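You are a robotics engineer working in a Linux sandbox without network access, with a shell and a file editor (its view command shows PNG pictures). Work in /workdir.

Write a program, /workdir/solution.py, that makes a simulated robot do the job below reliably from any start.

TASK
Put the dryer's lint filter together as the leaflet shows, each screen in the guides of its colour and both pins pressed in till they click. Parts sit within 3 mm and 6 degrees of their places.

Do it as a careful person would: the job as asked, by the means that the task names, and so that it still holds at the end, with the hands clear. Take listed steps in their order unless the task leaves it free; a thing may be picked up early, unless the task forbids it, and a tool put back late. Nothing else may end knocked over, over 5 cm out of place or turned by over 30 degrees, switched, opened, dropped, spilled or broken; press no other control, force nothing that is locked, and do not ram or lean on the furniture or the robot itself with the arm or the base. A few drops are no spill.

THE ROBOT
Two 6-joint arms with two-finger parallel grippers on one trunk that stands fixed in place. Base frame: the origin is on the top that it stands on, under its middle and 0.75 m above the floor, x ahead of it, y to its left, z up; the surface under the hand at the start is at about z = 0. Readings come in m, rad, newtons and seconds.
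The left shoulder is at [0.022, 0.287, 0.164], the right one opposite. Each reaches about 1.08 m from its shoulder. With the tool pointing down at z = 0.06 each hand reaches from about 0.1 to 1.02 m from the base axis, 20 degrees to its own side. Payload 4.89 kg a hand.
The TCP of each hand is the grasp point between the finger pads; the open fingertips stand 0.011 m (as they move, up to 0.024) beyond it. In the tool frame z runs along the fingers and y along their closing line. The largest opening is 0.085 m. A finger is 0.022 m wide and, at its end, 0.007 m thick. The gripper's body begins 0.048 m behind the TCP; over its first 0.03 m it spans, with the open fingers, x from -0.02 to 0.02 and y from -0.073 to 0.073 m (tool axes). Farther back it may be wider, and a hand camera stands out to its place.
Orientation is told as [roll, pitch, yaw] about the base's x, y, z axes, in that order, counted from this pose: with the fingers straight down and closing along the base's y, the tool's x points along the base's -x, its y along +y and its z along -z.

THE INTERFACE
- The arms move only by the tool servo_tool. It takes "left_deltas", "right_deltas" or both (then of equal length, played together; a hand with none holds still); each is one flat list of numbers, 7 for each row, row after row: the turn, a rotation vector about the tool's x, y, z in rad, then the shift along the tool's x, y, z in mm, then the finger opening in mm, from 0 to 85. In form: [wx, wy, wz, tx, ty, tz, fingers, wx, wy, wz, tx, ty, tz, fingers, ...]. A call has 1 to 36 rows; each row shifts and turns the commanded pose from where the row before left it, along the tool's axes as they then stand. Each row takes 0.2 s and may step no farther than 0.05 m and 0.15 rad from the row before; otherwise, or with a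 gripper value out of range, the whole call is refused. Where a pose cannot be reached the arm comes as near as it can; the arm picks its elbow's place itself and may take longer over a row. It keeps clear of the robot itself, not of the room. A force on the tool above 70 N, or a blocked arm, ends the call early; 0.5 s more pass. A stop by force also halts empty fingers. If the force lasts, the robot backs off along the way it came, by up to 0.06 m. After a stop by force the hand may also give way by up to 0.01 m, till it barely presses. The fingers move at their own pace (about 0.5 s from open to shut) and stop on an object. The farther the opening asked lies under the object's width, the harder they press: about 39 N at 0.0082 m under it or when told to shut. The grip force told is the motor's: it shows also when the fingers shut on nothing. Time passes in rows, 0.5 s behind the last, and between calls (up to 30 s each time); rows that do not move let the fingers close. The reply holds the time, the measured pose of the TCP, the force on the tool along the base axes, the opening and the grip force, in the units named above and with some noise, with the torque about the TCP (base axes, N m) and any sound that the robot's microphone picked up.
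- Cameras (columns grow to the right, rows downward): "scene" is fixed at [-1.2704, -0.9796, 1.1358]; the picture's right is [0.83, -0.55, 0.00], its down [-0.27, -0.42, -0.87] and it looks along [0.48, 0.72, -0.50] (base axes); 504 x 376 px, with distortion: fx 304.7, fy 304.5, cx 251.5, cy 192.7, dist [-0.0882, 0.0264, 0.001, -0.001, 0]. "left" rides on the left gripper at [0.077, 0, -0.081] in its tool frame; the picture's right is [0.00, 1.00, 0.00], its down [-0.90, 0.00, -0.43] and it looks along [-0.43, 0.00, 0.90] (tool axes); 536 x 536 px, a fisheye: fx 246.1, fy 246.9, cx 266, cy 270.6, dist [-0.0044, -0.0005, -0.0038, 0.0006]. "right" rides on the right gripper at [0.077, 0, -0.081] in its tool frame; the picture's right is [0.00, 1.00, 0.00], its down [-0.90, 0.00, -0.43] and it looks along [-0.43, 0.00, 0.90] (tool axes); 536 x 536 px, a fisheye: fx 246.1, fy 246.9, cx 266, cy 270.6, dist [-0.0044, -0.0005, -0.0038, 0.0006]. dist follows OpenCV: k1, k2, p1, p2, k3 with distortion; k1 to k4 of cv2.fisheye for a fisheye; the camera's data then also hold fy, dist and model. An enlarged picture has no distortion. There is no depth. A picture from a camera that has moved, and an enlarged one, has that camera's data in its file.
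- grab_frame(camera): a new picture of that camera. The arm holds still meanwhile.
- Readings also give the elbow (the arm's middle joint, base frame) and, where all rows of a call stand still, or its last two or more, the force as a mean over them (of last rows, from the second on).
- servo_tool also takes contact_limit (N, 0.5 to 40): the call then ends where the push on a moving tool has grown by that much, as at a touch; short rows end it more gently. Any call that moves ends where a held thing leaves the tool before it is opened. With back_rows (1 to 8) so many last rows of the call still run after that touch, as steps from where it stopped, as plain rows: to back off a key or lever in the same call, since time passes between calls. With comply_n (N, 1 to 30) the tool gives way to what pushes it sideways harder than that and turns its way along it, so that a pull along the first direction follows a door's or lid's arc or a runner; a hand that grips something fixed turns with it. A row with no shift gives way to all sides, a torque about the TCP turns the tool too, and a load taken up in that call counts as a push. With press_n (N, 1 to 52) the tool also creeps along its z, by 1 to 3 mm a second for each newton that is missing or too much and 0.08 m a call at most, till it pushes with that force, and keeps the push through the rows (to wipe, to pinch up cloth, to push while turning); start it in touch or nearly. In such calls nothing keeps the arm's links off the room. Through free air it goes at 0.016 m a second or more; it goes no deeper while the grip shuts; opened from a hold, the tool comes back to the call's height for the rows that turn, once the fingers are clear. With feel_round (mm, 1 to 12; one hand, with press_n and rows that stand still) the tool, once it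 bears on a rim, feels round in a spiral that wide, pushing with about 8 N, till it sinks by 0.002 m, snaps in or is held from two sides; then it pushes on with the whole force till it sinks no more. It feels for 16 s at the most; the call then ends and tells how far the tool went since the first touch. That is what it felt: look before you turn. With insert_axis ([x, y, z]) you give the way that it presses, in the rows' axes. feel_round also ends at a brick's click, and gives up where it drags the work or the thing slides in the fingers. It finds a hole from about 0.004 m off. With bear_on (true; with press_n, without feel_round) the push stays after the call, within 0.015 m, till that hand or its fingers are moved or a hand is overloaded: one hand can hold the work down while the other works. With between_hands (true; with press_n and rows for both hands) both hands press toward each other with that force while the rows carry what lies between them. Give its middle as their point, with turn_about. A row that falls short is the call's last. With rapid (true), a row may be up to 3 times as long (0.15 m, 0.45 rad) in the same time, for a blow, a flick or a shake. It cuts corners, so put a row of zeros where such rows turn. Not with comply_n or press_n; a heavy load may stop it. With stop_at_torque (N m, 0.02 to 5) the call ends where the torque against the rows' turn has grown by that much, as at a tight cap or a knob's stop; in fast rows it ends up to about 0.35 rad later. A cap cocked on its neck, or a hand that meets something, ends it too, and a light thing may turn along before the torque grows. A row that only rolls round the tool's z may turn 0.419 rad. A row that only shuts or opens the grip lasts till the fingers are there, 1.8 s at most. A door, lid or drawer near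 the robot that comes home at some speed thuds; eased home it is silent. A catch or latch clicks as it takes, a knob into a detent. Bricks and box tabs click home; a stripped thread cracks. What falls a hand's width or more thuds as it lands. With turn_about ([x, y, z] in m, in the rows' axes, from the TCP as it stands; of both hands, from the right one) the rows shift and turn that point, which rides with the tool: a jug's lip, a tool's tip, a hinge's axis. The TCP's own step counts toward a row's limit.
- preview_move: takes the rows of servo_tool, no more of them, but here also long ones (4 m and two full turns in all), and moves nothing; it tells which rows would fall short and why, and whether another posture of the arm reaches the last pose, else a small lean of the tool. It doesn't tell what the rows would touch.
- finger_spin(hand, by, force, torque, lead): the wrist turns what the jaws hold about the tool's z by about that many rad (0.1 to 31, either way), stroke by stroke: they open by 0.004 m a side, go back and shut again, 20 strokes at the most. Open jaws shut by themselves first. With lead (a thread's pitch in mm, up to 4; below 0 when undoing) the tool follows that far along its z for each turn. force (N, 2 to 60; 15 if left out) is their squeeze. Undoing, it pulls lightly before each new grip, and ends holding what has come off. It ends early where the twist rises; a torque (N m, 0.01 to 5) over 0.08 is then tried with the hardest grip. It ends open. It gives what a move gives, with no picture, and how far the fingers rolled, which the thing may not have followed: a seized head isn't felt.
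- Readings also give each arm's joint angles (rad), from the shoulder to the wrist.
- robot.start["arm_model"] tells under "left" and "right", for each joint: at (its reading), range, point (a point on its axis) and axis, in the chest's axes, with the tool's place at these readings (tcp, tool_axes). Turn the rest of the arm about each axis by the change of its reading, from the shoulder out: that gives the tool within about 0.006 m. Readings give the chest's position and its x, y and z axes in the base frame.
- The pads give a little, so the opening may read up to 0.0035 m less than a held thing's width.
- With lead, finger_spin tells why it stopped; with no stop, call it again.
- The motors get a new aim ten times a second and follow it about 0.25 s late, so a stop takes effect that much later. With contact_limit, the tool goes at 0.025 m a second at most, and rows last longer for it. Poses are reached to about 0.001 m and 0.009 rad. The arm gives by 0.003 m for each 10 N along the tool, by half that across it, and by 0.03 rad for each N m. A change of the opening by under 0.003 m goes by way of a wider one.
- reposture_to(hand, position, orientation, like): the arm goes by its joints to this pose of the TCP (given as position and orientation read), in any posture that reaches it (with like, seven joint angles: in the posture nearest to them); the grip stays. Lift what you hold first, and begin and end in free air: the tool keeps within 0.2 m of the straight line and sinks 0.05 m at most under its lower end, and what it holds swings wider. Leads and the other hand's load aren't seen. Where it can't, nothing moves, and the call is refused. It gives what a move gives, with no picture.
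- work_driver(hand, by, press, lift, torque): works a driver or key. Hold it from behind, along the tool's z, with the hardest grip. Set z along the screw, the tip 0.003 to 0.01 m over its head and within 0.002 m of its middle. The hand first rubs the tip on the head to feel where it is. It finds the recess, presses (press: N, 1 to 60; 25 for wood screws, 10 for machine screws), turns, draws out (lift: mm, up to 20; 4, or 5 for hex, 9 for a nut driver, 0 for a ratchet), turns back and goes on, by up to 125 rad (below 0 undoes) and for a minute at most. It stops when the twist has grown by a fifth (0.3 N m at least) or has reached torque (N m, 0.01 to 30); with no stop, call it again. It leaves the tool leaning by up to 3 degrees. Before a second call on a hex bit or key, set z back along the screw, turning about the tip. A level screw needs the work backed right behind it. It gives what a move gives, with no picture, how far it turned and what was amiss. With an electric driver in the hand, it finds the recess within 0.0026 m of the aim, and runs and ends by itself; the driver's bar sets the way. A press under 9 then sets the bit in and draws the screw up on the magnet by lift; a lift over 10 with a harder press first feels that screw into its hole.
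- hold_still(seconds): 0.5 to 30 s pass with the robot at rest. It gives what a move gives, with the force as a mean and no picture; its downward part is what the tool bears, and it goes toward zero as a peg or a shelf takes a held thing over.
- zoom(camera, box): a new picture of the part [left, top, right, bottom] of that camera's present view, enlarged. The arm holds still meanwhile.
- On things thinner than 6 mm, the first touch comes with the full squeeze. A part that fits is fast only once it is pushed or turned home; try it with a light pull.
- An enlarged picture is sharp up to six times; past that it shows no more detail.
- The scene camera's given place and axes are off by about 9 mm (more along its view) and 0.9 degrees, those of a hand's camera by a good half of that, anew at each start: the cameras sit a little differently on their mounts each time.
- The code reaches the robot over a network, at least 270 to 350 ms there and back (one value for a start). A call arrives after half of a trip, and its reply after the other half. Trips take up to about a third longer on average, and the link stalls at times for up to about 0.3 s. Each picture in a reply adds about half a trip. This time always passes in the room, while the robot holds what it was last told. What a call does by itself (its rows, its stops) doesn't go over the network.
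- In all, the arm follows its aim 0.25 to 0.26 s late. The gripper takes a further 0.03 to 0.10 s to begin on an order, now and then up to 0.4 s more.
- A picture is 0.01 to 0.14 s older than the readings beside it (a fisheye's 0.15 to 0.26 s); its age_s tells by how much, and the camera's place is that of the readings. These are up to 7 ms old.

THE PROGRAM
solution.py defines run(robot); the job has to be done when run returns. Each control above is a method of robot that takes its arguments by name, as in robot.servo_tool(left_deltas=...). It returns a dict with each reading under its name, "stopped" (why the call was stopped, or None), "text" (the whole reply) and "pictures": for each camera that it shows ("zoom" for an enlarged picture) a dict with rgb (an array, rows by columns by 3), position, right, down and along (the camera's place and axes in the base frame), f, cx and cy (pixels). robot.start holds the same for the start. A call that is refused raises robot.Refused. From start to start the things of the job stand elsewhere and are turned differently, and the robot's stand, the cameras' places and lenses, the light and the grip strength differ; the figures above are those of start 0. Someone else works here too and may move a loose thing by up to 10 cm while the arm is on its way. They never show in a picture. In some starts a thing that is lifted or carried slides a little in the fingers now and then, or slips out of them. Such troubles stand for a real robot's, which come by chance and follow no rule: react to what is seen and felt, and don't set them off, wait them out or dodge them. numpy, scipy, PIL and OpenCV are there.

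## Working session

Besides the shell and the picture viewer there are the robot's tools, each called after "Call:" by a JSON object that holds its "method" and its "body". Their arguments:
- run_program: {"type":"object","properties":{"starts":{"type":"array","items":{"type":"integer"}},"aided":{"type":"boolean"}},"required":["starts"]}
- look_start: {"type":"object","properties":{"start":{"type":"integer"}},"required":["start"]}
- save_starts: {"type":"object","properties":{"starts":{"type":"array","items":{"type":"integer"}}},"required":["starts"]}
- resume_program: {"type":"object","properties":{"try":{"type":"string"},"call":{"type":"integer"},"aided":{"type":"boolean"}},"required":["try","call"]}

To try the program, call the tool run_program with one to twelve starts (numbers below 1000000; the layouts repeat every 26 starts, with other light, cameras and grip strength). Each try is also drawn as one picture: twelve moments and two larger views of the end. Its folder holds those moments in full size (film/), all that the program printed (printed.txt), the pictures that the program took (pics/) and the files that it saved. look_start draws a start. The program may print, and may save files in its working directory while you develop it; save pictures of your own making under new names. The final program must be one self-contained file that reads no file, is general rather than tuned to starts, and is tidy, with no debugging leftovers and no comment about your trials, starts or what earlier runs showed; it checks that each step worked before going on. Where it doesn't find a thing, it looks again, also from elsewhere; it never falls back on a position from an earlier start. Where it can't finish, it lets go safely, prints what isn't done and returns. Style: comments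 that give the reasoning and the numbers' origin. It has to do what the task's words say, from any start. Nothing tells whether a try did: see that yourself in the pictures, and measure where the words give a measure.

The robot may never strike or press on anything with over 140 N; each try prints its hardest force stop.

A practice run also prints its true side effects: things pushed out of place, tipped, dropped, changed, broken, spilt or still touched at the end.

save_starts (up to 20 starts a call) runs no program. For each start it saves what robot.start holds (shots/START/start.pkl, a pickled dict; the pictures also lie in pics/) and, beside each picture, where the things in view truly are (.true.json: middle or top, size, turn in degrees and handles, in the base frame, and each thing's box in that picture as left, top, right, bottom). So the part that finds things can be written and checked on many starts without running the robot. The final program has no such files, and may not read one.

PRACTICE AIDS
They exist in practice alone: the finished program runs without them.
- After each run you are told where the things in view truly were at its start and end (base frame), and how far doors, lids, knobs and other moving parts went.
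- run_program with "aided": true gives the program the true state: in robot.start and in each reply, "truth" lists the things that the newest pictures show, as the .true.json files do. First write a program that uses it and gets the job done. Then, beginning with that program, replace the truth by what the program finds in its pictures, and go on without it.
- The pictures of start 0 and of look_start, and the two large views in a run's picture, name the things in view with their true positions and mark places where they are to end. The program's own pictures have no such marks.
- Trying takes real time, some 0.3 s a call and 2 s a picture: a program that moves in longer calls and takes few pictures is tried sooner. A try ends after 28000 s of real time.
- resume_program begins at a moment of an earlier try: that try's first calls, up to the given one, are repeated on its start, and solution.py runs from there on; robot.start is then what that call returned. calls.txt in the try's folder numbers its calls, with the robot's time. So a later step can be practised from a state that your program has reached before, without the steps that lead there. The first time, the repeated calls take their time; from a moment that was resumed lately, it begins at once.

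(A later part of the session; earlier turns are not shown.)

```bash
cd /workdir && cat src/c_view.py src/d_arm.py
```

```text
# ---------------------------------------------------------------- pictures

# Added to brightness before contrasts are taken, so that the grain of dark places isn't an edge.
DARK = 12


class View:
    """One picture with the camera's pose. mount is the correction of the camera's told pose."""

    def __init__(self, picture, mount, opening=None):
        self.picture, self.mount = picture, mount
        self.rgb = np.asarray(picture["rgb"], np.float32)
        axes = np.array([picture["right"], picture["down"], picture["along"]], float).T
        self.told = pose(picture["position"], turn(turn_of(axes)))
        self.tool = self.told @ inv(CAMERA)
        self.fingers = None if opening is None else gripper(round(opening, 3))
        self.focal = np.array([picture["f"], picture.get("fy", picture["f"])], float)
        self.centre = np.array([picture["cx"], picture["cy"]], float)
        self.fisheye = picture.get("model") == "fisheye"
        self._layers, self._nearest = {}, {}

    @property
    def camera(self):
        return self.told @ self.mount

    @property
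    def eye(self):
        return self.camera[:3, 3]

    def project(self, points):
        local = carry(inv(self.camera), points)
        if not self.fisheye:
            return local[..., :2] / np.maximum(local[..., 2:], 1e-4) * self.focal + self.centre
        off_axis = np.linalg.norm(local[..., :2], axis=-1, keepdims=True) + 1e-12
        angle = np.arctan2(off_axis, local[..., 2:])
        angle = angle * np.polyval(np.r_[self.picture["dist"][::-1], 1], np.minimum(angle, 1.5) ** 2)
        return local[..., :2] / off_axis * angle * self.focal + self.centre

    def ray(self, pixels):
        plane = (np.asarray(pixels, float) - self.centre) / self.focal
        if self.fisheye:
            bent = np.linalg.norm(plane, axis=-1, keepdims=True) + 1e-12
            plane = plane / bent * np.tan(bent / np.polyval(np.r_[self.picture["dist"][::-1], 1], bent ** 2))
        return unit(np.concatenate([plane, np.ones_like(plane[..., :1])], -1)) @ self.camera[:3, :3].T

    def on_level(self, pixel, z):
        ray = self.ray(pixel)
        return self.eye + ray * (z - self.eye[2]) / min(ray[2], -1e-3)

    def in_frame(self, pixels, border=4):
        size = np.array(self.rgb.shape[1::-1])
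        inside = np.all((pixels > border) & (pixels < size - 1 - border), axis=-1)
        if self.fisheye:
            inside &= np.linalg.norm(pixels - size / 2, axis=-1) < size[0] / 2 - border
        return inside

    def shows(self, points, others=()):
        """Which points are in the frame and hidden neither by the fingers nor by (shape, pose) in others."""
        seen = self.in_frame(self.project(points))
        if self.fingers is not None:
            others = [*others, (self.fingers, self.tool)]
        for shape, frame in others:
            back = inv(frame)
            seen &= ~shape.hides(carry(back, points), carry(back, self.eye), 0.8 * MM)
        return seen

    def layer(self, colour=None):
        """The picture with its grain smoothed, or each pixel's likeness to a colour."""
        if colour not in self._layers:
            smooth = cv2.GaussianBlur(self.rgb, (0, 0), 0.8)
            if colour == "black":
                smooth = -np.log(smooth[..., :2].mean(2) + DARK)
            elif colour:
                smooth = likeness(smooth, colour)
            self._layers[colour] = smooth
        return self._layers[colour]

    def way_to(self, colour, points):
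        """For each point, the shortest step that puts it on the colour in this picture."""
        if colour not in self._nearest:
            self._nearest[colour] = ndimage.distance_transform_edt(self.layer(colour) < 0.4, return_indices=True)
        distance, source = self._nearest[colour]
        pixels = np.clip(np.rint(self.project(points)), 0, len(distance) - 1).astype(int)
        at = pixels[..., 1], pixels[..., 0]
        ray, sight = self.ray(np.stack([source[1][at], source[0][at]], -1)), points - self.eye
        return (ray * np.sum(ray * sight, -1, keepdims=True) - sight) * (distance[at] > 0)[..., None]

    def sample(self, layer, pixels):
        flat = np.clip(pixels, -1e4, 1e4).astype(np.float32)
        return cv2.remap(layer, flat[..., 0], flat[..., 1], cv2.INTER_LINEAR, borderMode=cv2.BORDER_REPLICATE)


def likeness(rgb, colour):
    """0 to 1 for each pixel: how well its hue and saturation fit the colour."""
    # The counter is grey, so the pale pixels tell the camera's colour cast.
    some = rgb[::6, ::6].reshape(-1, 3)
    pale = some[(some.min(1) > 0.68 * some.max(1)) & (some.min(1) > 35) & (some.max(1) < 240)]
    if len(pale) > 100:
        rgb = rgb / np.median(pale / pale.mean(1, keepdims=True), axis=0)
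    hue, saturation, value = cv2.split(cv2.cvtColor(rgb.astype(np.float32), cv2.COLOR_RGB2HSV))
    middle, spread, least = COLOURS[colour]
    off = np.abs((hue - middle + 180) % 360 - 180)
    return (np.clip((spread - off) / 6 + 0.5, 0, 1) * np.clip((saturation - least) / 0.25 + 0.5, 0, 1)
            * np.clip((saturation * value - 4) / 6, 0, 1))


# ---------------------------------------------------------------- fitting shapes to pictures

# Slack for refine: a thing known to stand level at its height, and one that may lie anyhow.
LEVEL = (0.01, 0.01, 1e-6, 1e-5, 1e-5, 0.1)
LOOSE = (0.01, 0.01, 0.01, 0.15, 0.15, 0.15)


def match_edges(view, shape, frame, reach, others=()):
    """Look for each visible edge point of the shape within reach (m) across its edge.

    Gives the points, the directions searched, the offsets found (m), their weights (0: no edge
    there) and the size of a pixel at each point (m).
    """
    eye = carry(inv(frame), view.eye)
    points, across, _ = shape.outline(eye)
    # A coloured edge needs another colour behind it, so its line of sight is tested further on too.
    tested = eye + 2 * (points + across * 0.5 * MM - eye) if shape.colour else points
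    # The solids are shrunk by the edges' rounding so that an edge doesn't hide itself.
    free = ~shape.hides(tested, eye, -0.3 * shape.edges[:, 9].max() - 0.25 * MM)
    points, across = carry(frame, points[free]), across[free] @ frame[:3, :3].T
    seen = view.shows(points, others)
    points, across = points[seen], across[seen]
    if len(points) == 0:
        return points, across, np.zeros(0), np.zeros(0), np.zeros(0)
    along = np.cross(across, unit(view.eye - points))
    pixels = view.project(points)
    tangent = unit(view.project(points + along * 1e-4) - pixels)
    step = (view.project(points + across * 1e-4) - pixels) / 1e-4
    step -= tangent * np.sum(step * tangent, 1, keepdims=True)
    grain = 1 / np.linalg.norm(step, axis=1)
    span = np.clip(reach / grain, 2.0, 60.0)
    offsets = np.arange(-np.ceil(span.max()) - 3, np.ceil(span.max()) + 3.1, 0.5)
    line = pixels[:, None] + unit(step)[:, None] * offsets[:, None]

    def profile(colour):
        return sum(view.sample(view.layer(colour), line + k * tangent[:, None]) for k in (-1.5, 0, 1.5)) / 3

    shade = profile(None)
    shade /= shade.mean(1, keepdims=True) + DARK
    slope = np.sqrt(np.mean((shade[:, 3:-7] - shade[:, 7:-3]) ** 2, axis=2)) / 2
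    if shape.colour:
        # Of a coloured part only those steps count across which its colour fades outward.
        tint = profile(shape.colour)
        slope *= np.clip(3 * (tint[:, :-10] - tint[:, 10:]) - 0.2, 0, 1)
    offsets = offsets[5:-5]
    middle = slope[:, 1:-1]
    peaks = (middle >= slope[:, :-2]) & (middle > slope[:, 2:]) & (np.abs(offsets[1:-1]) <= span[:, None])
    faint = 0.012 if shape.colour is None else 0.025
    merit = peaks * middle / (middle + 4 * faint) * np.exp(-(offsets[1:-1] / span[:, None]) ** 2)
    best = merit.argmax(1) + 1
    before, top, after = (slope[np.arange(len(best)), best + k] for k in (-1, 0, 1))
    found = offsets[best] + 0.25 * np.clip((after - before) / (2 * top - before - after + 1e-9), -1, 1)
    weight = np.where(merit.max(1) > 0, np.clip(top / faint - 1, 0, 1), 0)
    return points, across, found * grain, weight, grain


def edge_equations(match, centre, reach):
    """Weighted linear equations for a step of the shape about centre, and which points already agree."""
    points, across, offset, weight, grain = match
    noise = np.hypot(0.5 * grain, 0.15 * MM)
    trust = np.sqrt(weight / (1 + (offset / np.maximum(0.5 * reach, 1.5 * noise)) ** 2)) / noise
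    rows = np.c_[across, np.cross(points - centre, across)] * trust[:, None]
    return rows, offset * trust, (weight > 0.3) & (np.abs(offset) < 3 * noise)


def refine(views, shape, frame, slack, reaches=(3, 2, 1.2, 0.8, 0.8), others=(), pivot=None):
    """Fit the shape's pose to the views. Gives it with the share of edge points that agree.

    slack is how far the pose may be expected to change: 3 shifts (m) along and 3 turns (rad) about
    the axes of pivot, or else the base's axes through the shape. reaches (mm) is the search width
    of each round.
    """
    pivot = pose(frame[:3, 3]) if pivot is None else pivot
    # Neighbouring edge points err together, so the prior counts as much as 16 of them.
    stiff = 4 / np.asarray(slack, float)
    start, change, agree = inv(pivot) @ frame, np.eye(4), np.zeros(1)
    for reach in np.array(reaches) * MM:
        parts = [edge_equations(match_edges(view, shape, frame, reach, others), (pivot @ change)[:3, 3], reach)
                 for view in views]
        rows, sides, agree = (np.concatenate(column) for column in zip(*parts))
        if len(agree) < 12:
            return frame, 0.0
        rows = np.vstack([rows @ np.kron(np.eye(2), pivot[:3, :3]), np.diag(stiff)])
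        change = nudged(change, np.linalg.lstsq(rows, np.r_[sides, stiff * gap(change, np.eye(4))], rcond=None)[0])
        frame = pivot @ change @ start
    return frame, float(agree.mean())


def edge_field(rgb, faint):
    """Each pixel's edge as a complex number: up to 1 in size, at twice the angle of its slope.

    With the angle doubled, light-dark and dark-light agree, and clutter sums to nothing.
    """
    shade = np.log(rgb + DARK)
    slope = cv2.Sobel(shade, cv2.CV_32F, 1, 0) + 1j * cv2.Sobel(shade, cv2.CV_32F, 0, 1)
    return np.mean(slope ** 2, 2) / (np.mean(np.abs(slope) ** 2, 2) + faint ** 2)


def distinct(frames, distance, count):
    """The first count frames that lie at least distance from those before them."""
    kept = []
    for frame in frames:
        if len(kept) < count and all(apart(frame, other) > distance for other in kept):
            kept.append(frame)
    return kept


def sweep(view, shape, z, top, centre, radius, cell=2 * MM, count=4):
    """Likeliest level poses (origin at height z) of a shape, by the edges on its level top (own frame)."""
    size = np.linalg.norm(shape.corners[:, :2], axis=1).max()
    half, kernel = int((radius + size) / cell) + 2, int(size / cell) + 2
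    steps = np.arange(-half, half + 1) * cell
    grid = np.stack([*np.meshgrid(centre[0] + steps, centre[1] + steps), np.full((len(steps),) * 2, z + top)], -1)
    pixels = view.project(grid)
    blur = 0.4 * cell * view.focal[0] / max(view.eye[2] - z - top, 0.05)
    field = edge_field(view.sample(cv2.GaussianBlur(view.layer(), (0, 0), blur), pixels), 0.25)
    field *= view.in_frame(pixels)
    field = np.dstack([field.real, field.imag]).astype(np.float32)
    point, first, second, _ = np.split(shape.edges, [3, 6, 9], axis=1)
    level = (np.abs(point[:, 2] - top) < 1.5 * MM) & ((first + second)[:, 2] > 0.5)
    places, normals = point[level] @ [1, 1j, 0] / cell, (first + second)[level] @ [1, 1j, 0]
    found = []
    for yaw in np.radians(np.arange(0, 180, 2.0)):
        spin = np.exp(1j * yaw)
        at, heading = places * spin + kernel * (1 + 1j), (normals * spin) ** 2
        pattern = np.zeros((2 * kernel + 1, 2 * kernel + 1, 2), np.float32)
        np.add.at(pattern, (np.rint(at.imag).astype(int), np.rint(at.real).astype(int)),
                  np.c_[heading.real, heading.imag])
        score = cv2.matchTemplate(field, pattern, cv2.TM_CCORR) / len(places)
        for _ in range(2):
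            _, best, _, (column, row) = cv2.minMaxLoc(score)
            found.append((best, pose(grid[row + kernel, column + kernel] - EZ * top, turn(EZ * yaw))))
            cv2.circle(score, (column, row), int(0.03 / cell), -1, -1)
    return distinct([frame for _, frame in sorted(found, key=lambda item: -item[0])], 0.02, count)


def coloured_places(views, colour, centre, radius):
    """Clouds of points low over the counter that have the colour in two views or more, the surest first."""
    steps = np.arange(-radius, radius, 0.005)
    grid = np.stack(np.meshgrid(centre[0] + steps, centre[1] + steps, np.arange(0.003, 0.09, 0.008)), -1)
    votes = np.zeros(grid.shape[:3], int)
    for view in views:
        pixels = view.project(grid.reshape(len(steps), -1, 3))
        votes += ((view.sample(view.layer(colour), pixels) > 0.3) & view.in_frame(pixels)).reshape(votes.shape)
    labels, count = ndimage.label(ndimage.binary_dilation(votes >= 2, np.ones((2, 2, 3))))
    clouds = [(labels == label) & (votes >= 2) for label in range(1, count + 1)]
    clouds.sort(key=lambda cloud: -np.sum(4.0 ** votes[cloud]))
    return [grid[cloud] for cloud in clouds[:4] if cloud.sum() > 15]


def settle(views, shape, cloud, tries=192):
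    """Rough poses at which a shape lies on its colour in all views.

    Many tries start in the cloud, on any face and at any heading. In each round the points of a try
    that fall beside the colour pull it toward the nearest pixel that has it. Half of the tries must
    rest flat on the counter or a board. The best try of each kind is given.
    """
    random = np.random.default_rng(0)
    point, first, second, rounding = np.split(shape.edges[random.permutation(len(shape.edges))[:48]], [3, 6, 9], 1)
    marks = point - 0.4 * rounding * (first + second)
    places = cloud[random.integers(len(cloud), size=tries)]
    turns = (turn(EZ * random.uniform(0, 2 * np.pi, (tries, 1)))
             @ Rotation.create_group("O").as_matrix()[np.arange(tries) % 24])
    resting = np.arange(tries) < tries // 2
    kinds = np.abs(turns[:, 2]).argmax(1) + 3 * resting
    for reach in np.geomspace(0.03, 0.002, 16):
        arms = marks @ turns.transpose(0, 2, 1)
        lowest = arms[..., 2].min(1)
        places[:, 2] = np.clip(places[:, 2] + lowest, 0, np.where(resting, BOARD, 1)) - lowest
        damping = np.tile(np.r_[1, 1, 1, [np.mean(marks ** 2)] * 3] * 0.5, (tries, 1))
        damping[resting | (reach > 0.015), 3:5] = 1e3
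        matrix, sides, misfit = damping[:, None] * np.eye(6), np.zeros((tries, 6, 1)), np.zeros(tries)
        for view in views:
            pull = view.way_to(shape.colour, places[:, None] + arms)
            size = np.linalg.norm(pull, axis=-1, keepdims=True)
            rows = np.concatenate([unit(pull), np.cross(arms, unit(pull))], -1)
            trust = 1 / (1 + (size / reach) ** 2)
            matrix += rows.transpose(0, 2, 1) @ (rows * trust)
            sides += rows.transpose(0, 2, 1) @ (size * trust)
            misfit -= trust.mean((1, 2))
        step = np.linalg.solve(matrix, sides)[..., 0]
        places, turns = places + step[:, :3], turn(step[:, 3:]) @ turns
    return [pose(places[k], turns[k]) for k in (np.argmin(misfit + 100 * (kinds != kind)) for kind in range(6))]


def best_fit(views, shape, guesses, others=()):
    """The guess that fits the views best once refined, and its merit: the share of edges that agree."""
    found = [(None, 0.0)]
    for guess in guesses:
        frame, agree = refine(views, shape, guess, LOOSE, (8, 6, 4, 3, 2, 1.2, 0.8, 0.8), others)
        # Of poses that fit alike, one that rests on a face is the likelier.
        found.append((frame, agree - 0.15 * np.arccos(min(1, np.abs(frame[2, :3]).max()))))
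    return max(found, key=lambda fit: fit[1])


# ---------------------------------------------------------------- the hand camera's mount

def rough_mount(view):
    """The camera's shift on its mount, by trying all within 16 mm (thrice the told error) on the pads."""
    points, across, _ = PADS.outline(CAMERA[:3, 3])
    points, across = carry(view.tool, points), across @ view.tool[:3, :3].T
    tangent = unit(view.project(points + np.cross(across, view.eye - points) * MM) - view.project(points))
    field = edge_field(cv2.GaussianBlur(view.layer(), (0, 0), 2), 0.4)
    steps = np.arange(-16, 16.1, 0.8) * MM
    shifts = np.array(list(itertools.product(steps, steps, steps[::2])))
    pixels = np.rint(view.project(points - (shifts @ view.told[:3, :3].T)[:, None])).astype(int)
    found = field[tuple(np.clip(pixels, 0, len(field) - 1).T[::-1])].T * view.in_frame(pixels)
    return pose(shifts[np.argmax((found * (tangent @ [-1j, -1]) ** 2).real.sum(1))])


def fit_mount(mount, pad_views, housing_views):
    """Correct mount, which the views share, in place. housing_views pairs each view with a rough pose.

    The pads fix the camera's place on the hand, and the housing, standing level on the counter, its
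    slant. The housing's place is left free in each view, since it may be moved between them.
    """
    frames = [view.tool for view in pad_views] + [frame for _, frame in housing_views]
    views = pad_views + [view for view, _ in housing_views]
    stiff = 4 / np.array([0.006] * 3 + [0.01] * 3)
    for reach in (3, 2, 2, 1.5, 1.2, 1, 0.8, 0.8):
        system = [np.c_[np.diag(stiff), stiff * gap(mount, np.eye(4))]]
        for k, view in enumerate(views):
            shape, width = (PADS, 0.5 * reach * MM) if view in pad_views else (HOUSING, reach * MM)
            if shape is HOUSING:
                frames[k] = refine([view], shape, frames[k], LEVEL, [reach])[0]
            rows, sides, _ = edge_equations(match_edges(view, shape, frames[k], width), view.eye, width)
            block = np.c_[-rows @ np.kron(np.eye(2), view.told[:3, :3]), sides]
            if shape is HOUSING:
                free = rows[:, [0, 1, 5]]
                block -= free @ np.linalg.lstsq(free, block, rcond=None)[0]
            system.append(block)
        system = np.vstack(system)
        mount[:] = nudged(mount, np.linalg.lstsq(system[:, :6], system[:, 6], rcond=None)[0])


# ---------------------------------------------------------------- an arm

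class Trouble(Exception):
    """A step didn't work out; the caller looks again and tries anew."""


class Arm:
    """Kinematics of one arm and its moves, given as poses of the tool in the base frame."""

    def __init__(self, robot, side):
        self.robot, self.side, self.reply = robot, side, robot.start
        self.asked = MAX_OPENING
        self.heard = ""
        self.tool = self.measured()
        model = robot.start["arm_model"][side]
        chest = pose(robot.start["chest position"], np.array(robot.start["chest axes"]).T)
        self.at, self.range = np.array(model["at"]), np.array(model["range"])
        self.points = carry(chest, np.array(model["point"]))
        self.axes = unit(np.array(model["axis"]) @ chest[:3, :3].T)
        self.home = chest @ pose(model["tcp"], turn(turn_of(np.array(model["tool_axes"]).T)))
        self.base = self.points[0] * [1, 1, 0]
        # The arms mirror each other: the first joint turns the right one to the left, and the reverse.
        self.mirror = np.sign(self.axes[0, 2])
        steps = np.diff(self.points[[1, 3, 4]], axis=0)
        self.upper, self.fore = np.linalg.norm(np.cross(steps, self.axes[1]), axis=1)
        self.offset = (self.points[5] - self.points[0]) @ self.axes[1]
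        self.wrist = (self.points[6] - self.points[4]) @ self.axes[5] * -self.mirror
        self.length = (self.home[:3, 3] - self.points[5]) @ self.home[:3, 2]

    def read(self, name):
        return np.array(self.reply[f"{self.side}_{name}"])

    def measured(self):
        return pose(self.read("position"), Rotation.from_euler("xyz", self.read("orientation")).as_matrix() @ DOWN)

    @property
    def opening(self):
        return float(self.read("opening"))

    def forward(self, joints):
        frame = np.eye(4)
        for point, axis, angle in zip(self.points, self.axes, joints - self.at):
            rotation = turn(axis * angle)
            frame = frame @ pose(point - rotation @ point, rotation)
        return frame @ self.home

    def solve(self, frame):
        """Joints for a tool pose (elbow up, wrist outward) with the places of the arm's outer joints, or None."""
        along = frame[:3, 2]
        hand = frame[:3, 3] - self.length * along
        out = hand - self.points[0]
        radius = np.hypot(out[0], out[1])
        if radius < 1.15 * abs(self.offset):
            return None
        heading = np.arctan2(out[1], out[0]) - np.arcsin(self.offset / radius)
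        ahead, across = turn(EZ * heading)[:, :2].T
        link = unit(np.cross(along, across))
        wrist = hand - self.wrist * link
        far, high = (wrist - self.points[0]) @ ahead, wrist[2] - self.points[1, 2]
        bend = (far ** 2 + high ** 2 - self.upper ** 2 - self.fore ** 2) / (2 * self.upper * self.fore)
        # Near a straight elbow or a wrist in line with it, small moves need fast joints.
        if abs(bend) > 0.975 or abs(along @ across) > 0.9:
            return None
        elbow = np.arccos(bend)
        shoulder = np.arctan2(far, high) - np.arctan2(self.fore * np.sin(elbow), self.upper + self.fore * bend)
        joints = np.array([self.mirror * wrap(heading), shoulder, 0, elbow,
                           shoulder + elbow + np.arctan2(link[2], link @ ahead),
                           np.arccos(self.mirror * along @ across),
                           -self.mirror * np.arctan2(-link @ frame[:3, 1], -link @ frame[:3, 0])])
        margin = np.minimum(0.1, np.ptp(self.range, axis=1) / 2)
        if np.any(joints < self.range[:, 0] + margin) or np.any(joints > self.range[:, 1] - margin):
            return None
        return joints, np.array([hand, wrist, wrist - 1.1 * self.offset * across])

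    def route(self, goal, lift, centre=np.zeros(3)):
        """Poses to goal: up, across and down, with the last joint in its range.

        lift raises a pose to a safe height. The hand turns about centre (tool frame), so that a load
        sweeps as little as it can.
        """
        ends = [lift(self.tool), lift(goal)]
        solved = [self.solve(frame) for frame in ends]
        if solved[1] is None:
            return None
        first = self.read("joint angles") if solved[0] is None else solved[0][0]
        last = solved[1][0]
        places = [carry(frame, centre) for frame in ends]
        hand = -self.length * EZ
        nearest = min(0.25, *(np.linalg.norm((carry(frame, hand) - self.base)[:2]) for frame in ends))
        count = int(max(apart(*ends) / 0.15, np.abs(last - first).max() / 0.5)) + 1
        between = []
        for share in np.arange(1, count) / count:
            rotation = self.forward(first + share * (last - first))[:3, :3]
            frame = pose(places[0] + share * (places[1] - places[0]) - rotation @ centre, rotation)
            # A straight line could cut too close past the arm's own foot.
            out = (carry(frame, hand) - self.base) * [1, 1, 0]
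            between.append(lift(shifted(frame, out * max(0, nearest / np.linalg.norm(out) - 1))))
        return [ends[0], *between, ends[1], goal]

    def _rows(self, poses, step, twist):
        rows, frame = [], self.tool
        for goal in poses:
            shift, spin = goal[:3, 3] - frame[:3, 3], turn_of(inv(frame) @ goal)
            count = int(np.ceil(max(np.linalg.norm(shift) / step, np.linalg.norm(spin) / twist) - 1e-6))
            for k in range(count):
                axes = frame[:3, :3] @ turn(spin * k / count)
                rows.append([*spin / count, *axes.T @ shift / count / MM, self.asked / MM])
            frame = goal
        return rows

    def _deltas(self, rows):
        return {f"{self.side}_deltas": [float(value) for row in rows for value in row]}

    def _servo(self, rows, goal, **options):
        for first in range(0, len(rows), MAX_ROWS):
            self.reply = self.robot.servo_tool(**self._deltas(rows[first:first + MAX_ROWS]), **options)
            self.heard += self.reply["text"]
            dbg_reply(self)  # DBG
            if self.reply["stopped"]:
                break
        # The goal is known more finely than a reading, so it stands for the pose if the reading agrees.
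        off = gap(goal, self.measured())
        there = np.linalg.norm(off[:3]) < 2.5 * MM and np.linalg.norm(off[3:]) < 0.015
        self.tool = goal if there and not self.reply["stopped"] else self.measured()
        return self.reply["stopped"]

    def reaches(self, poses):
        """Whether the arm can follow these poses from where it is, by the robot's own check."""
        if poses is None or any(self.solve(frame) is None for frame in poses[1:]):
            return False
        rows = self._rows(poses, 1.0, 1.5)
        try:
            return not rows or "fall short" not in self.robot.preview_move(**self._deltas(rows[:MAX_ROWS]))["text"]
        except self.robot.Refused:
            return False

    def move(self, poses, step=0.035, twist=0.14, rest=1, **options):
        """Follow the poses at step metres and twist radians a row. Gives why it was stopped, or None."""
        rows, still = self._rows(poses, step, twist), [0] * 6 + [self.asked / MM]
        return self._servo(rows + [still] * (rest if rows else max(rest, 1)), poses[-1], **options)

    def shift(self, by, step=0.01, **options):
        return self.move([shifted(self.tool, by)], step, **options)

    def grip(self, opening, pace=1.0):
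        """Ask for an opening, at pace metres a row."""
        count = max(1, int(np.ceil(abs(opening - self.asked) / pace)))
        ramp = np.linspace(self.asked, opening, count + 1)[1:]
        self.asked = opening
        return self._servo([[0] * 6 + [width / MM] for width in [*ramp, opening]], self.tool)

    def park(self):
        """Swing round to behind the robot, by the side that the hand is on.

        The hand starts in free air, but furniture may stand close in front of it and hang above.
        So the arm first turns away as it is. Then it draws itself up, which keeps its links off
        the counter: soon on the way past the trunk, and little by little on the way round outside.
        """
        joints, swing = self.read("joint angles"), np.eye(7)[0]
        inward = abs(self.tool[1, 3]) < abs(self.base[1])
        heading = turn(EZ * self.mirror * joints[0]) @ EX
        if heading @ (self.tool[:3, 3] - self.base) > 0:
            lean, bend, early, behind = -0.05, 0.65 if joints[5] > 0 else 0.85, 0.35, 2.2 if inward else -2.7
        else:
            # The arm reaches backward over its own shoulder, and can't leave that posture on the way.
            lean, bend, early, behind = -0.5, 0.35, 0.0, joints[0] + (1.7 if inward else -1.7)
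        upright = np.array([0, lean, 0, bend, joints[4] + lean + bend - joints[1] - joints[3], *joints[5:]])
        stations = [joints, joints + swing * (early if inward else -early), upright + swing * behind]
        if inward:
            stations.insert(2, upright + swing * (joints[0] + early + 0.6))
        path = [step for pair in zip(stations, stations[1:]) for step in np.linspace(*pair, 11)[1:]]
        return self.move([self.forward(step) for step in path], step=0.045)
```

```bash
cd /workdir && cat src/e_scene.py
```

```text
# ---------------------------------------------------------------- knowing where things are

class Scene:
    """What stands where, as the working hand's camera has seen it, and safe travel over it."""

    def __init__(self, robot, arm):
        self.robot, self.arm = robot, arm
        self.mount = np.eye(4)
        self.parts = leaflet()
        self.housing = None
        self.overviews = []
        self.surveys = 0
        self.fence = None
        self.held, self.in_hand = None, None

    # ---- the model

    def things(self, but=None):
        """(shape, pose) of all that is known to stand on the counter."""
        known = [(part.shape, part.frame) for part in self.parts
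                 if part.frame is not None and part not in (but, self.held)]
        return known + ([] if self.housing is None or but is HOUSING else [(HOUSING, self.housing)])

    def load(self, tool):
        return [(self.held.shape, tool @ self.in_hand)] if self.held else []

    def seat(self, part):
        return self.housing @ part.seat

    def lid(self):
        """The cover once it is on, else None."""
        return next((part for part in self.parts if part.shape is COVER and part.placed), None)

    def move_housing(self, frame):
        for part in self.parts:
            if part.placed:
                part.frame = frame @ inv(self.housing) @ part.frame
        self.housing = frame

    def clearance(self, points, but=None):
        nearest = [0.05]
        for shape, frame in self.things(but):
            local = carry(inv(frame), points)
            near = np.all((local > shape.corners.min(0) - 0.05) & (local < shape.corners.max(0) + 0.05), axis=1)
            if near.any():
                nearest.append(shape.distance(local[near]).min())
        return min(nearest)

    def trespass(self, points):
        """How far points stand out of the patch that the parts and the robot span, where all is known."""
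        return np.max(points[:, :2] @ self.fence[:, :2].T + self.fence[:, 2])

    # ---- travel

    def lift(self, tool):
        """The pose raised till hand and load pass 18 mm over everything; screens stand 70 mm high."""
        points = [carry(tool, gripper(0.0).corners), carry(tool, gripper(MAX_OPENING).corners), carry(tool, BULK)]
        points += [carry(frame, shape.corners) for shape, frame in self.load(tool)]
        top = max([0.07] + [carry(frame, shape.corners)[:, 2].max() for shape, frame in self.things()])
        return shifted(tool, EZ * max(0, top + 0.018 - np.vstack(points)[:, 2].min()))

    def route(self, goal):
        return self.arm.route(goal, self.lift, self.in_hand[:3, 3] if self.held else np.zeros(3))

    def travel(self, *goals):
        """Go to the first of the goals that can be reached."""
        for goal in goals:
            route = self.route(goal)
            if self.arm.reaches(route):
                stopped = self.arm.move(route, rest=2)
                if stopped or apart(self.arm.tool, goal) > 0.01:
                    raise Trouble(f"the hand didn't arrive ({stopped})")
                return
        raise Trouble("the hand can't get there")

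    # ---- pictures

    def _view(self, picture):
        view = View(picture, self.mount, self.arm.opening)
        self.arm.tool = view.tool
        dbg_view(view)  # DBG
        return view

    def overview(self):
        return self._view(self.robot.grab_frame(camera=self.arm.side)["pictures"][self.arm.side])

    def close_up(self, points, margin=0.012):
        """An enlarged picture that holds the points, with margin (m) round them."""
        lens = View(self.robot.start["pictures"][self.arm.side], np.eye(4))
        local = carry(inv(self.arm.tool @ CAMERA @ self.mount), points)
        depth = np.maximum(local[:, 2:], 0.02)
        plane = np.clip(np.vstack([(local[:, :2] + side) / depth for side in (-margin, margin)]), -1.6, 1.6)
        middle, half = (plane.min(0) + plane.max(0)) / 2, np.ptp(plane, axis=0).max() / 2
        # The enlarged picture spans the box's corners, which the fisheye draws in more than its sides.
        low, high, far = middle - half, middle + half, np.abs(middle) + half
        sides = [[low[0], far[1], 1], [far[0], low[1], 1], [high[0], far[1], 1], [far[0], high[1], 1]]
        pixels = lens.project(carry(lens.camera, np.array(sides)))[range(4), [0, 1, 0, 1]]
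        first = np.clip(pixels[:2], 0, len(lens.rgb) - 41)
        box = [*first, *np.clip(pixels[2:], first + 40, len(lens.rgb) - 1)]
        return self._view(self.robot.zoom(camera=self.arm.side, box=[float(x) for x in box])["pictures"]["zoom"])

    # ---- finding

    def stations(self, round_number):
        """Places to look from, 0.3 m up in the middle of the reach, round the housing if it is known."""
        middle = self.robot.start[f"{self.arm.side}_position"][1] if self.housing is None else self.housing[1, 3]
        pattern = [[(0.34, 0.0, 0.0), (0.36, -0.15, 0.0), (0.27, 0.19, 0.0)],
                   [(0.36, 0.17, 0.6), (0.22, 0.0, -0.6), (0.32, -0.17, -0.6)],
                   [(0.28, -0.2, 0.6), (0.4, 0.0, 0.0), (0.22, 0.2, -0.6)]][round_number % 3]
        return [pose([x, middle + y, 0.3], turn(EZ * yaw) @ DOWN) for x, y, yaw in pattern]

    def look_round(self, round_number):
        for station in self.stations(round_number):
            if self.arm.reaches(self.route(station)):
                self.travel(station)
                yield self.overview()

    def headed(self, view, frame):
        """The housing's pose turned so that its orange guides are at -x; as before if they don't show."""
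        tops = np.array([[x + side, y, 52] for x in (-60, 60) for side in (-4.6, 4.6) for y in (-37, 37)]) * MM
        pixels = view.project(carry(frame, tops))[None]
        tint = (view.sample(view.layer("purple"), pixels) - view.sample(view.layer("orange"), pixels))[0]
        vote = tint @ np.sign(tops[:, 0]) + (0 if self.housing is None else 0.5 * frame[:3, 0] @ self.housing[:3, 0])
        if abs(vote) < 0.2:
            raise Trouble("the colours of the guides don't show")
        return frame if vote > 0 else frame @ pose(rotation=turn(EZ * np.pi))

    def find_housing(self):
        """Search for the housing from above. The first time it also serves to calibrate the camera."""
        lid = self.lid()
        shape, z, top = (COVER, lid.frame[2, 3], 0.029) if lid else (HOUSING, 0, 0.052)
        for round_number in range(2):
            for view in self.look_round(round_number):
                others = self.load(view.tool)
                fits = [refine([view], shape, guess, LEVEL, (6, 4, 3, 2), others)
                        for guess in sweep(view, shape, z, top, view.eye, 0.3)]
                frame = max(fits, key=lambda fit: fit[1])[0]
                view = self.close_up(carry(frame, shape.corners))
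                # Till the camera is calibrated the housing may seem to hover or lean a little.
                frame, agree = refine([view], shape, frame, (0.01, 0.01, 0.002, 0.01, 0.01, 0.1), others=others)
                dbg("find_housing", frame, agree)  # DBG
                if agree > 0.6:
                    frame = at_height(levelled(frame), z)
                    frame = self.headed(view, frame @ inv(lid.seat) if lid else frame)
                    return self.calibrate(frame) if self.housing is None else self.move_housing(frame)
        raise Trouble("the housing wasn't found")

    def calibrate(self, frame):
        """Fit the camera's mount to the pads and to the housing, seen from near by with the hand turned."""
        pads, housings = [], []
        for yaw in (-0.8, 0.8):
            self.travel(*(pose(frame[:3, 3] + [x, 0, 0.15], turn(EZ * yaw) @ DOWN) for x in (0.02, 0.08)))
            housings.append((self.close_up(carry(frame, HOUSING.corners)), frame))
            pads.append(self.pad_view())
        fit_mount(self.mount, pads, housings)
        self.housing = frame
        dbg("mount", self.mount)  # DBG
        self.follow_housing(housings[-1][0])

    def pad_view(self):
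        return View(self.close_up(carry(self.arm.tool, PADS.edges[:, :3]), 0.011).picture, self.mount)

    def follow_housing(self, view):
        """Update the housing's pose from a close view; under the cover, by the cover. False if it's gone."""
        lid = self.lid()
        shape, frame = (COVER, lid.frame) if lid else (HOUSING, self.housing)
        others = self.things(lid or HOUSING) + self.load(view.tool)
        fits = [refine([view], shape, frame, LEVEL, reaches, others)
                for reaches in ((1.2, 0.8, 0.6, 0.6), (5, 3, 2, 1.2, 0.8, 0.6))]
        found, agree = max(fits, key=lambda fit: fit[1])
        dbg("follow", gap(frame, found) * 1e3, [fit[1] for fit in fits])  # DBG
        if agree > 0.6:
            self.move_housing(found @ inv(frame) @ self.housing)
        return agree > 0.6

    def candidates(self, part, views, centre, radius):
        """Where a part may be, the likeliest first, with the merit of each fit."""
        shape, others = part.shape, self.things(part)
        if shape.colour in COLOURS:
            groups = [settle(views, shape, cloud) for cloud in coloured_places(views, shape.colour, centre, radius)]
        else:
            # Seal and cover lie on their board, or else on the counter or on the housing.
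            top, levels = (0.003, (0.023, 0.003, 0.06)) if shape is SEAL else (0.029, (BOARD, 0.055))
            view = views[self.surveys % len(views)]
            groups = [[guess] for z in levels[:1 if part.frame is None and self.surveys < 2 else None]
                      for guess in sweep(view, shape, z, top, centre, radius)]
        fits = sorted((best_fit(views, shape, group, others) for group in groups), key=lambda fit: -fit[1])
        # Real parts score 0.7 and more; toys, guides and the leaflet's drawings less than 0.4.
        return [(frame, merit) for frame, merit in fits if merit > 0.45 and not self.taken(part, frame)]

    def taken(self, part, frame):
        """Whether a fit has only caught something already known that looks alike: a twin, or an oblong."""
        oblongs = (HOUSING, SEAL, COVER)
        for shape, other in self.things(part):
            if shape is part.shape and apart(frame, other) < 0.018:
                return True
            if shape in oblongs and part.shape is COVER and apart(frame, other) < 0.06 and frame[2, 3] < 0.035:
                return True
        return False

    def survey(self):
        """Look over the whole counter from new places and find the loose parts."""
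        views = list(self.look_round(self.surveys))
        self.surveys += 1
        if len(views) < 2:
            raise Trouble("no place to look from")
        loose = [part for part in self.parts if not part.placed]
        for part in loose:
            part.frame = None
        for shape, alike in itertools.groupby(loose, key=lambda part: part.shape):
            alike = list(alike)
            found = self.candidates(alike[0], views, self.housing[:3, 3], 0.48)
            for part, frame in zip(alike, distinct([frame for frame, _ in found], 0.018, len(alike))):
                part.frame = rested(shape, frame)
            dbg("survey", alike[0].name, [(frame, merit) for frame, merit in found])  # DBG
        spanned = [carry(frame, shape.corners) for shape, frame in self.things()]
        spanned += [[foot, foot - 0.3 * EX] for foot in (self.arm.base, np.zeros(3))]
        self.spanned = np.vstack([*spanned, self.spanned]) if self.fence is not None else np.vstack(spanned)
        self.fence = ConvexHull(self.spanned[:, :2]).equations

    def begin(self):
        self.travel(*self.stations(0))
        self.mount[:] = rough_mount(self.pad_view())
        self.find_housing()


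def levelled(frame):
    """The frame with its most upright axis set plumb."""
    axis = np.abs(frame[2, :3]).argmax()
    up = frame[:3, axis] * np.sign(frame[2, axis])
    return nudged(frame, np.r_[0, 0, 0, unit(np.cross(up, EZ)) * np.arccos(min(1, up[2]))])


def rested(shape, frame):
    """A fitted pose, levelled if its tilt is mere noise. A pin on its 8 mm tip can't lean at all."""
    tilt = np.linalg.norm(gap(frame, levelled(frame))[3:])
    if tilt < np.radians(30 if shape is PIN and abs(frame[2, 2]) > 0.8 else 2.5):
        frame = levelled(frame)
    if shape is PIN and abs(frame[2, 2]) < 0.8:
        across = unit(np.cross(frame[:3, 2], EZ))
        frame = pose(frame[:3, 3], np.c_[np.cross(across, frame[:3, 2]), across, frame[:3, 2]])
    return frame
```

```bash
cd /workdir && cat src/f_job.py src/z_debug.py; cat show.py
```

```text
# ---------------------------------------------------------------- the job

class Job:
    """Fits the parts one after the other with one hand, and checks each."""

    def __init__(self, robot):
        self.arm = Arm(robot, "right")
        self.scene = Scene(robot, self.arm)
        self.failed = []

    # ---- choosing how to hold

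    def hand_cost(self, tool, openings, part):
        """How awkward a pose of the hand is; infinite if it is out of reach or touches anything but part."""
        lean = np.arccos(np.clip(-tool[2, 2], -1, 1))
        solved = self.arm.solve(tool) if lean < np.radians(68) else None
        if solved is None:
            return np.inf
        joints, wrist = solved
        fingers = carry(tool, np.vstack([gripper(opening).edges[:, :3] for opening in openings]))
        bulk = np.vstack([carry(tool, BULK), (wrist[:, None] + JOINT).reshape(-1, 3)])
        tight = self.scene.clearance(fingers, part)
        roomy = min(self.scene.clearance(bulk, part), bulk[:, 2].min() - BOARD)
        if tight < 0.4 * MM or fingers[:, 2].min() < -0.5 * MM or roomy < 5 * MM:
            return np.inf
        # An upright hand, 60 mm round, must fit over any part; further out may stand furniture.
        outside = max(0, self.scene.trespass(bulk) - 0.06)
        return (1.5 * lean + max(0, 1 - tight / 0.008) + 2 * max(0, 1 - roomy / 0.035) + outside / 0.025
                + 2 * max(0, abs(joints[6]) - 2.5))

    def placings(self, part, in_hand, opening):
        """Ways to seat a part held so: (cost, spin, height over the seat at which to let go), best first."""
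        ways = []
        for spin in part.spins:
            tool = self.scene.seat(part) @ spin @ inv(in_hand)
            if self.arm.solve(tool) is not None and self.arm.solve(shifted(tool, EZ * 0.09)) is not None:
                for drop in np.arange(0, part.fall + 1e-6, 2 * MM):
                    cost = self.hand_cost(shifted(tool, EZ * drop), [opening], part)
                    if cost < np.inf:
                        ways.append((cost + drop / 0.01, spin, drop))
                        break
        return sorted(ways, key=lambda way: way[0])

    def plan(self, part):
        """The best grasp with which the part can be both taken and seated, and the hand's pose on the part."""
        ways = []
        for grasp in part.grasps:
            picks = []
            for twin in part.twins:
                tool = part.frame @ twin @ grasp.tool
                tried = sum(apart(tool, old) < 0.015 and np.linalg.norm(gap(tool, old)[3:]) < 0.5
                            for old in self.failed)
                swing = np.linalg.norm(gap(self.arm.tool, tool)[3:])
                cost = self.hand_cost(tool, [grasp.wide, grasp.width], part) + 2 * tried + 0.15 * swing
                if cost < np.inf:
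                    picks.append((cost, twin @ grasp.tool))
            for placing in self.placings(part, inv(grasp.tool), grasp.loose)[:1] if picks else []:
                ways += [(grasp.cost + cost + placing[0], grasp, hold) for cost, hold in picks]
        for cost, grasp, hold in sorted(ways, key=lambda way: way[0])[:25]:
            if self.arm.reaches(self.scene.route(part.frame @ hold)):
                dbg("plan", cost, grasp.width, part.frame @ hold, len(ways))  # DBG
                return grasp, hold
        raise Trouble(f"no way to take the {part.name}")

    # ---- taking

    def inspect(self, part):
        """Hover over the part and measure it in two close views. Gives the grasp and the hand's pose for it."""
        scene = self.scene
        for _ in range(3):
            hover = scene.lift(part.frame @ self.plan(part)[1])
            # 80 mm to the side gives depth; the wide open fingers hide nothing there.
            aside = [shifted(hover, side * unit(hover[:3, 1] * [1, 1, 0]) + 0.02 * EZ) for side in (-0.08, 0.08)]
            views = []
            for goals in (sorted(aside, key=lambda tool: scene.trespass(carry(tool, BULK))), [hover]):
                scene.travel(*goals)
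                views.append(scene.close_up(carry(part.frame, part.shape.corners), 0.02))
            guesses = [part.frame]
            if part.shape.colour in COLOURS:
                guesses += settle(views, part.shape, carry(part.frame, 0.3 * part.shape.corners))
            frame, merit = best_fit(views, part.shape, guesses, scene.things(part))
            # The last view alone must agree too, or the part was moved between the two.
            fresh = frame is not None and refine(views[1:], part.shape, frame, LOOSE, [0.8], scene.things(part))[1]
            dbg("inspect", part.name, frame, merit, fresh)  # DBG
            if min(merit, fresh) < 0.45 or scene.taken(part, frame):
                part.frame = None
                raise Trouble(f"the {part.name} isn't where it was")
            part.frame = rested(part.shape, frame)
            grasp, hold = self.plan(part)
            step = gap(hover, scene.lift(part.frame @ hold))
            if np.linalg.norm(step[:3]) < 0.02 and np.linalg.norm(step[3:]) < 0.3:
                break
        return grasp, part.frame @ hold

    def take(self, part):
        arm, scene = self.arm, self.scene
        grasp, tool = self.inspect(part)
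        # The fingers come down in the plane of their pads, which isn't plumb if the part leans.
        up = unit(EZ - tool[:3, 1] * tool[2, 1])
        above = shifted(tool, up * 0.03)
        arm.asked = grasp.wide
        stopped = arm.move(scene.route(scene.lift(above)), rest=0)
        stopped = stopped or arm.move([above, shifted(tool, up * 0.01)], 0.005, rest=0, contact_limit=TOUCH)
        stopped = stopped or arm.move([tool], 0.002, rest=0, contact_limit=TOUCH)
        if stopped:
            # Closing makes the fingers longer, so they first come off what they have touched.
            arm.shift(up * (tip_reach(grasp.width) - tip_reach(grasp.wide)))
        if apart(arm.tool, tool) > grasp.spare + MM:
            self.failed.append(tool)
            raise Trouble(f"something is in the way at the {part.name}")
        # Slowly up to the part, which may stand on a narrow foot, then with the full squeeze.
        arm.grip(max(0, grasp.width - 9 * MM), 3 * MM)
        dbg("gripped", arm.opening, gap(tool, arm.measured()) * 1e3)  # DBG
        if not self.holds(grasp):
            self.failed.append(tool)
            arm.grip(max(grasp.wide, min(arm.opening + 0.01, MAX_OPENING)))
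            raise Trouble(f"the fingers missed the {part.name}")
        scene.held, scene.in_hand = part, inv(arm.tool) @ tool @ inv(grasp.tool)
        self.grasp, self.origin = grasp, arm.tool
        arm.shift(EZ * 0.03, 0.008, rest=0)

    def holds(self, grasp):
        """The pads give by up to 3.5 mm; on nothing they close to within a millimetre of what is asked."""
        return max(grasp.width - 4.5 * MM, self.arm.asked + 0.8 * MM) < self.arm.opening < grasp.width + 3 * MM

    # ---- seating

    def check_hold(self):
        """See how the part sits in the fingers now; it may have slid or turned between the pads."""
        scene, part = self.scene, self.scene.held
        if not self.holds(self.grasp):
            raise Trouble(f"the {part.name} slipped out of the fingers")
        view = scene.close_up(carry(self.arm.tool @ scene.in_hand, part.shape.corners))
        expected, pads = view.tool @ scene.in_hand, view.tool @ pose(EZ * 0.015)
        slack = (0.001, 0.001, 0.001, 0.05 if part.shape is SEAL else 0.01, 0.01, 0.01)
        frame, agree = refine([view], part.shape, expected, slack, (3, 2, 1.2, 0.8, 0.6), pivot=pads)
        dbg("hold", gap(scene.in_hand, inv(view.tool) @ frame) * 1e3, agree, self.arm.opening)  # DBG
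        scene.in_hand = inv(view.tool) @ frame

    def goal(self, spin, height):
        """The hand's pose with the held part at height over its seat."""
        return shifted(self.scene.seat(self.scene.held) @ spin @ inv(self.scene.in_hand), EZ * height)

    def sees_housing(self):
        return self.scene.follow_housing(self.scene.close_up(carry(self.scene.housing, HOUSING.corners), 0.005))

    def bring(self, part):
        """Carry the part over its seat, following the housing if it was moved. Gives the spin and the drop."""
        scene = self.scene
        for _ in range(3):
            ways = [way for way in self.placings(part, scene.in_hand, self.grasp.loose)[:6]
                    if self.arm.reaches(scene.route(self.goal(*way[1:])))]
            if not ways:
                break
            _, spin, drop = ways[0]
            hover = scene.lift(self.goal(spin, 0))
            lookouts = [hover]
            if part.shape is COVER:
                # The cover hides what is under it, so the last look is from beside the housing.
                lookouts = [hover @ pose(step) for step in (0.12 * EY, -0.12 * EY, -0.09 * EX)]
                lookouts.sort(key=lambda tool: apart(tool, self.origin))
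            scene.travel(*lookouts)
            self.check_hold()
            if self.sees_housing():
                if part.shape is COVER:
                    scene.travel(scene.lift(self.goal(spin, 0)))
                return spin, drop
            scene.find_housing()
        raise Trouble(f"the {part.name} can't be brought to its place")

    def lower(self, part):
        """Feel the part down into its seat. Where it meets an edge, look again and try beside it."""
        arm, scene = self.arm, self.scene
        for beside in np.array([(0, 0), (0, 0), (0, 0.8), (0, -0.8), (1.2, 0), (-1.2, 0), (2.5, 0), (-2.5, 0)]) * MM:
            spin, drop = self.bring(part)
            if arm.move([scene.lift(self.goal(spin, 0)), self.goal(spin, part.depth + 6 * MM)], 0.005,
                        contact_limit=TOUCH):
                continue
            self.check_hold()
            if part.shape is not COVER and not self.sees_housing():
                continue
            across = unit(arm.tool[:3, 1] * [1, 1, 0])
            seated = shifted(self.goal(spin, 0), beside[0] * np.cross(EZ, across) + beside[1] * across)
            dbg("correct", gap(arm.tool, shifted(seated, EZ * (part.depth + 6 * MM))) * 1e3, drop)  # DBG
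            # A stop comes 0.25 s late, so the mouth is passed at 6 mm a second: 1.5 mm or 5 N too far.
            heights = [part.depth + 3 * MM, max(drop, part.depth - 4 * MM)]
            if not arm.move([shifted(seated, EZ * z) for z in heights], 0.0012, rest=0, contact_limit=TOUCH):
                arm.move([shifted(seated, EZ * drop)], 0.0025, contact_limit=1.5 * TOUCH)
            left = arm.measured()[2, 3] - seated[2, 3]
            dbg("lowered", left * 1e3, arm.read("wrist_force"), arm.read("moment"))  # DBG
            if left < part.fall + MM:
                return
        raise Trouble(f"the {part.name} doesn't go in")

    def let_go(self):
        part = self.scene.held
        part.frame = self.arm.tool @ self.scene.in_hand
        self.arm.grip(self.grasp.loose, 4 * MM)
        self.scene.held = None
        self.arm.move([shifted(self.arm.tool, EZ * 0.03)], 0.008, rest=0)
        self.rise()

    def rise(self):
        """Straight up to the travelling height, and only there open wide."""
        self.arm.move([self.scene.lift(self.arm.tool)], 0.02, rest=0 if self.arm.asked < MAX_OPENING else 1)
        if self.arm.asked < MAX_OPENING:
            self.arm.grip(MAX_OPENING)

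    def press(self, part, force):
        """Push on top of a part with the shut fingertips."""
        arm, scene = self.arm, self.scene
        top = carry(part.frame, part.shape.corners)[:, 2].max()
        tools = [at_height(scene.seat(part) @ spin @ pose(rotation=part.grasps[0].tool[:3, :3]), top + tip_reach(0))
                 for spin in (np.eye(4), pose(rotation=turn(EZ * np.pi)))]
        tools.sort(key=lambda tool: np.linalg.norm(gap(arm.tool, tool)[3:]))
        arm.asked = 0.0
        scene.travel(*(scene.lift(tool) for tool in tools))
        arm.move([at_height(arm.tool, tools[0][2, 3] + 2 * MM)], 0.004, rest=0, contact_limit=TOUCH)
        arm.move([arm.tool], rest=10, press_n=force)
        dbg("pressed", arm.measured(), arm.read("wrist_force"))  # DBG
        self.rise()

    def seated(self, part):
        """Look whether the part sits in its place, well within the task's 3 mm and 6 degrees."""
        scene = self.scene
        if part.shape is not COVER and not self.sees_housing():
            scene.find_housing()
        seat = scene.seat(part)
        view = scene.close_up(carry(seat, part.shape.corners))
        slack = (0.002, 0.002, 0.005, 0.03, 0.03, 0.03)
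        fits = [refine([view], part.shape, shifted(seat, EZ * z), slack, others=scene.things(part))
                for z in np.arange(0, part.depth + 0.003, 0.006)]
        part.frame, agree = max(fits, key=lambda fit: fit[1])
        error = part.error(part.frame, seat)
        dbg("seated", part.name, error * 1e3, agree, [fit[1] for fit in fits])  # DBG
        if agree < 0.45:
            part.frame = None
            raise Trouble(f"the {part.name} isn't in the housing")
        return np.linalg.norm(error[:3]) < 2.6 * MM and np.linalg.norm(error[3:5]) < np.radians(4)

    def fit(self, part):
        self.take(part)
        self.arm.heard = ""
        self.lower(part)
        if part.shape is PIN and self.grasp.cost == 0:
            self.arm.move([self.arm.tool], rest=8, press_n=25, insert_axis=[float(x) for x in -self.arm.tool[2, :3]])
            dbg("pushed", self.arm.measured() @ self.scene.in_hand, self.arm.read("wrist_force"))  # DBG
        self.let_go()
        if part.shape is PIN and "click" not in self.arm.heard:
            self.press(part, 35)
        part.placed = self.seated(part)
        dbg_truth(self)  # DBG

    def recover(self):
        """After trouble: put back what is still held, and bring the hand up."""
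        scene = self.scene
        if scene.held and self.holds(self.grasp):
            scene.travel(scene.lift(self.origin))
            self.arm.move([self.origin], 0.003, contact_limit=TOUCH)
            self.let_go()
        elif scene.held:
            scene.held.frame, scene.held = None, None
        self.rise()

    def work(self):
        scene = self.scene
        scene.begin()
        for _ in range(len(scene.parts) + 3):
            part = next((part for part in scene.parts if not part.placed), None)
            if part is None:
                break
            try:
                if part.frame is None:
                    scene.survey()
                if part.frame is None:
                    raise Trouble(f"the {part.name} wasn't found")
                self.fit(part)
            except Trouble as trouble:
                print(f"{trouble}; looking again")
                self.recover()
        self.arm.shift(EZ * 0.08, 0.03)


def run(robot):
    dbg_start(robot)  # DBG
    Arm(robot, "left").park()
    job = Job(robot)
    job.work()
    missing = [part.name for part in job.scene.parts if not part.placed]
    print(f"not fitted: {', '.join(missing)}" if missing else "the filter is together")


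import pickle, time, traceback, builtins
np.set_printoptions(precision=2, suppress=True, linewidth=220)
_D = dict(views=[], t=0, log=None, n=0)
def _f(x):
    if isinstance(x, np.ndarray) and x.shape == (4, 4):
        return '<%s|%s>' % (' '.join('%.1f' % v for v in x[:3, 3] * 1e3), ' '.join('%.1f' % v for v in Rotation.from_matrix(x[:3, :3]).as_euler('xyz', True)))
    if isinstance(x, np.ndarray): return '[' + ' '.join('%.2f' % v if abs(v) < 10 else '%.0f' % v for v in x.ravel()) + ']'
    if isinstance(x, (list, tuple)): return '(' + ' '.join(_f(v) for v in x) + ')'
    if isinstance(x, (float, np.floating)): return '%.3g' % x
    return str(x)
def dbg(*a):
    _D['log'].write('%5.1f v%d c%d ' % (_D['t'], len(_D['views']) - 1, _D['n']) + ' '.join(_f(x) for x in a) + '\n'); _D['log'].flush()
def print(*a):
    builtins.print(*a); dbg('PRINT', *a)
def dbg_start(robot): pass
def dbg_view(view):
    if len(_D['views']) > 6: _D['views'][-6]._layers = {}; _D['views'][-6]._nearest = {}
    view.fits = {}; view.truth = _D.get('truth'); view.call = _D['n']; view.op = _D.get('op'); _D['views'].append(view)
_known = ('time_s', 'left_', 'right_', 'chest', 'right joints', 'left joints', 'stops so', 'hardest')
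def dbg_reply(arm):
    r = arm.reply; _D['t'] = r['time_s']; _D['op'] = arm.opening
    extra = [l for l in r['text'].split('\n') if not l.startswith(_known)]
    if extra or r['stopped']: dbg('  reply', ' / '.join(extra)[:330], arm.measured(), arm.read('wrist_force'), arm.read('moment'))
def dbg_truth(job):
    t = _D.get('truth')
    if not t: return
    h = [x for x in t if x['name'] == 'filter housing']
    if not h: return
    H = pose(np.array(h[0]['centre']) * [1, 1, 0], turn(EZ * np.radians(h[0]['yaw'])))
    dbg('  truth', H, job.scene.housing, *[(x['name'][:11], carry(inv(H), np.array(x['centre'])) * 1e3, x.get('tilt')) for x in t if x is not h[0] and np.linalg.norm((np.array(x['centre']) - H[:3, 3])[:2]) < .112])
_refine = refine
def refine(views, shape, frame, slack, reaches=(3, 2, 1.2, 0.8, 0.8), others=(), pivot=None):
    out = _refine(views, shape, frame, slack, reaches, others, pivot)
    for v in views:
        if hasattr(v, 'fits') and out[1] >= v.fits.get(shape, (0, -1))[1]: v.fits[shape] = (out[0], out[1], others, frame)
    return out
class _Robot:
    def __init__(self, r): self.r = r; self.start = r.start; self.Refused = r.Refused
    def __getattr__(self, name):
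        def call(**k):
            _D['n'] += 1
            out = getattr(self.r, name)(**k)
            if out.get('truth') and out.get('pictures'): _D['truth'] = out['truth']
            if name == 'preview_move' and 'fall short' in out['text']: dbg('  preview', out['text'][:200].replace('\n', ' '))
            return out
        return call
_run = run
def _name(sh): return {id(HOUSING): 'housing', id(COVER): 'cover'}.get(id(sh), sh.colour)
def run(robot):
    _D['log'] = open('log.txt', 'w'); t0 = time.time()
    try: _run(_Robot(robot))
    except Exception:
        dbg(traceback.format_exc()); raise
    finally:
        dbg('real', time.time() - t0, 'cpu', time.process_time())
        pickle.dump([dict(picture={**v.picture, 'rgb': cv2.imencode('.png', np.asarray(v.picture['rgb'], 'u1'))[1]}, mount=v.mount, op=v.op, truth=v.truth, call=v.call,
                          fits={_name(s): (f[0], f[1], [(_name(a), b) for a, b in f[2]], f[3]) for s, f in v.fits.items()}) for v in _D['views']], open('views.pkl', 'wb'))
import sys
from lib import *
a=sys.argv[1:];plain='-p' in a;a=[x for x in a if x!='-p']
ids=[int(x) for x in a[1].split(',')];show(a[0],ids,float(a[2]) if len(a)>2 else 1.0,int(a[3]) if len(a)>3 else min(3,len(ids)),plain)
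```

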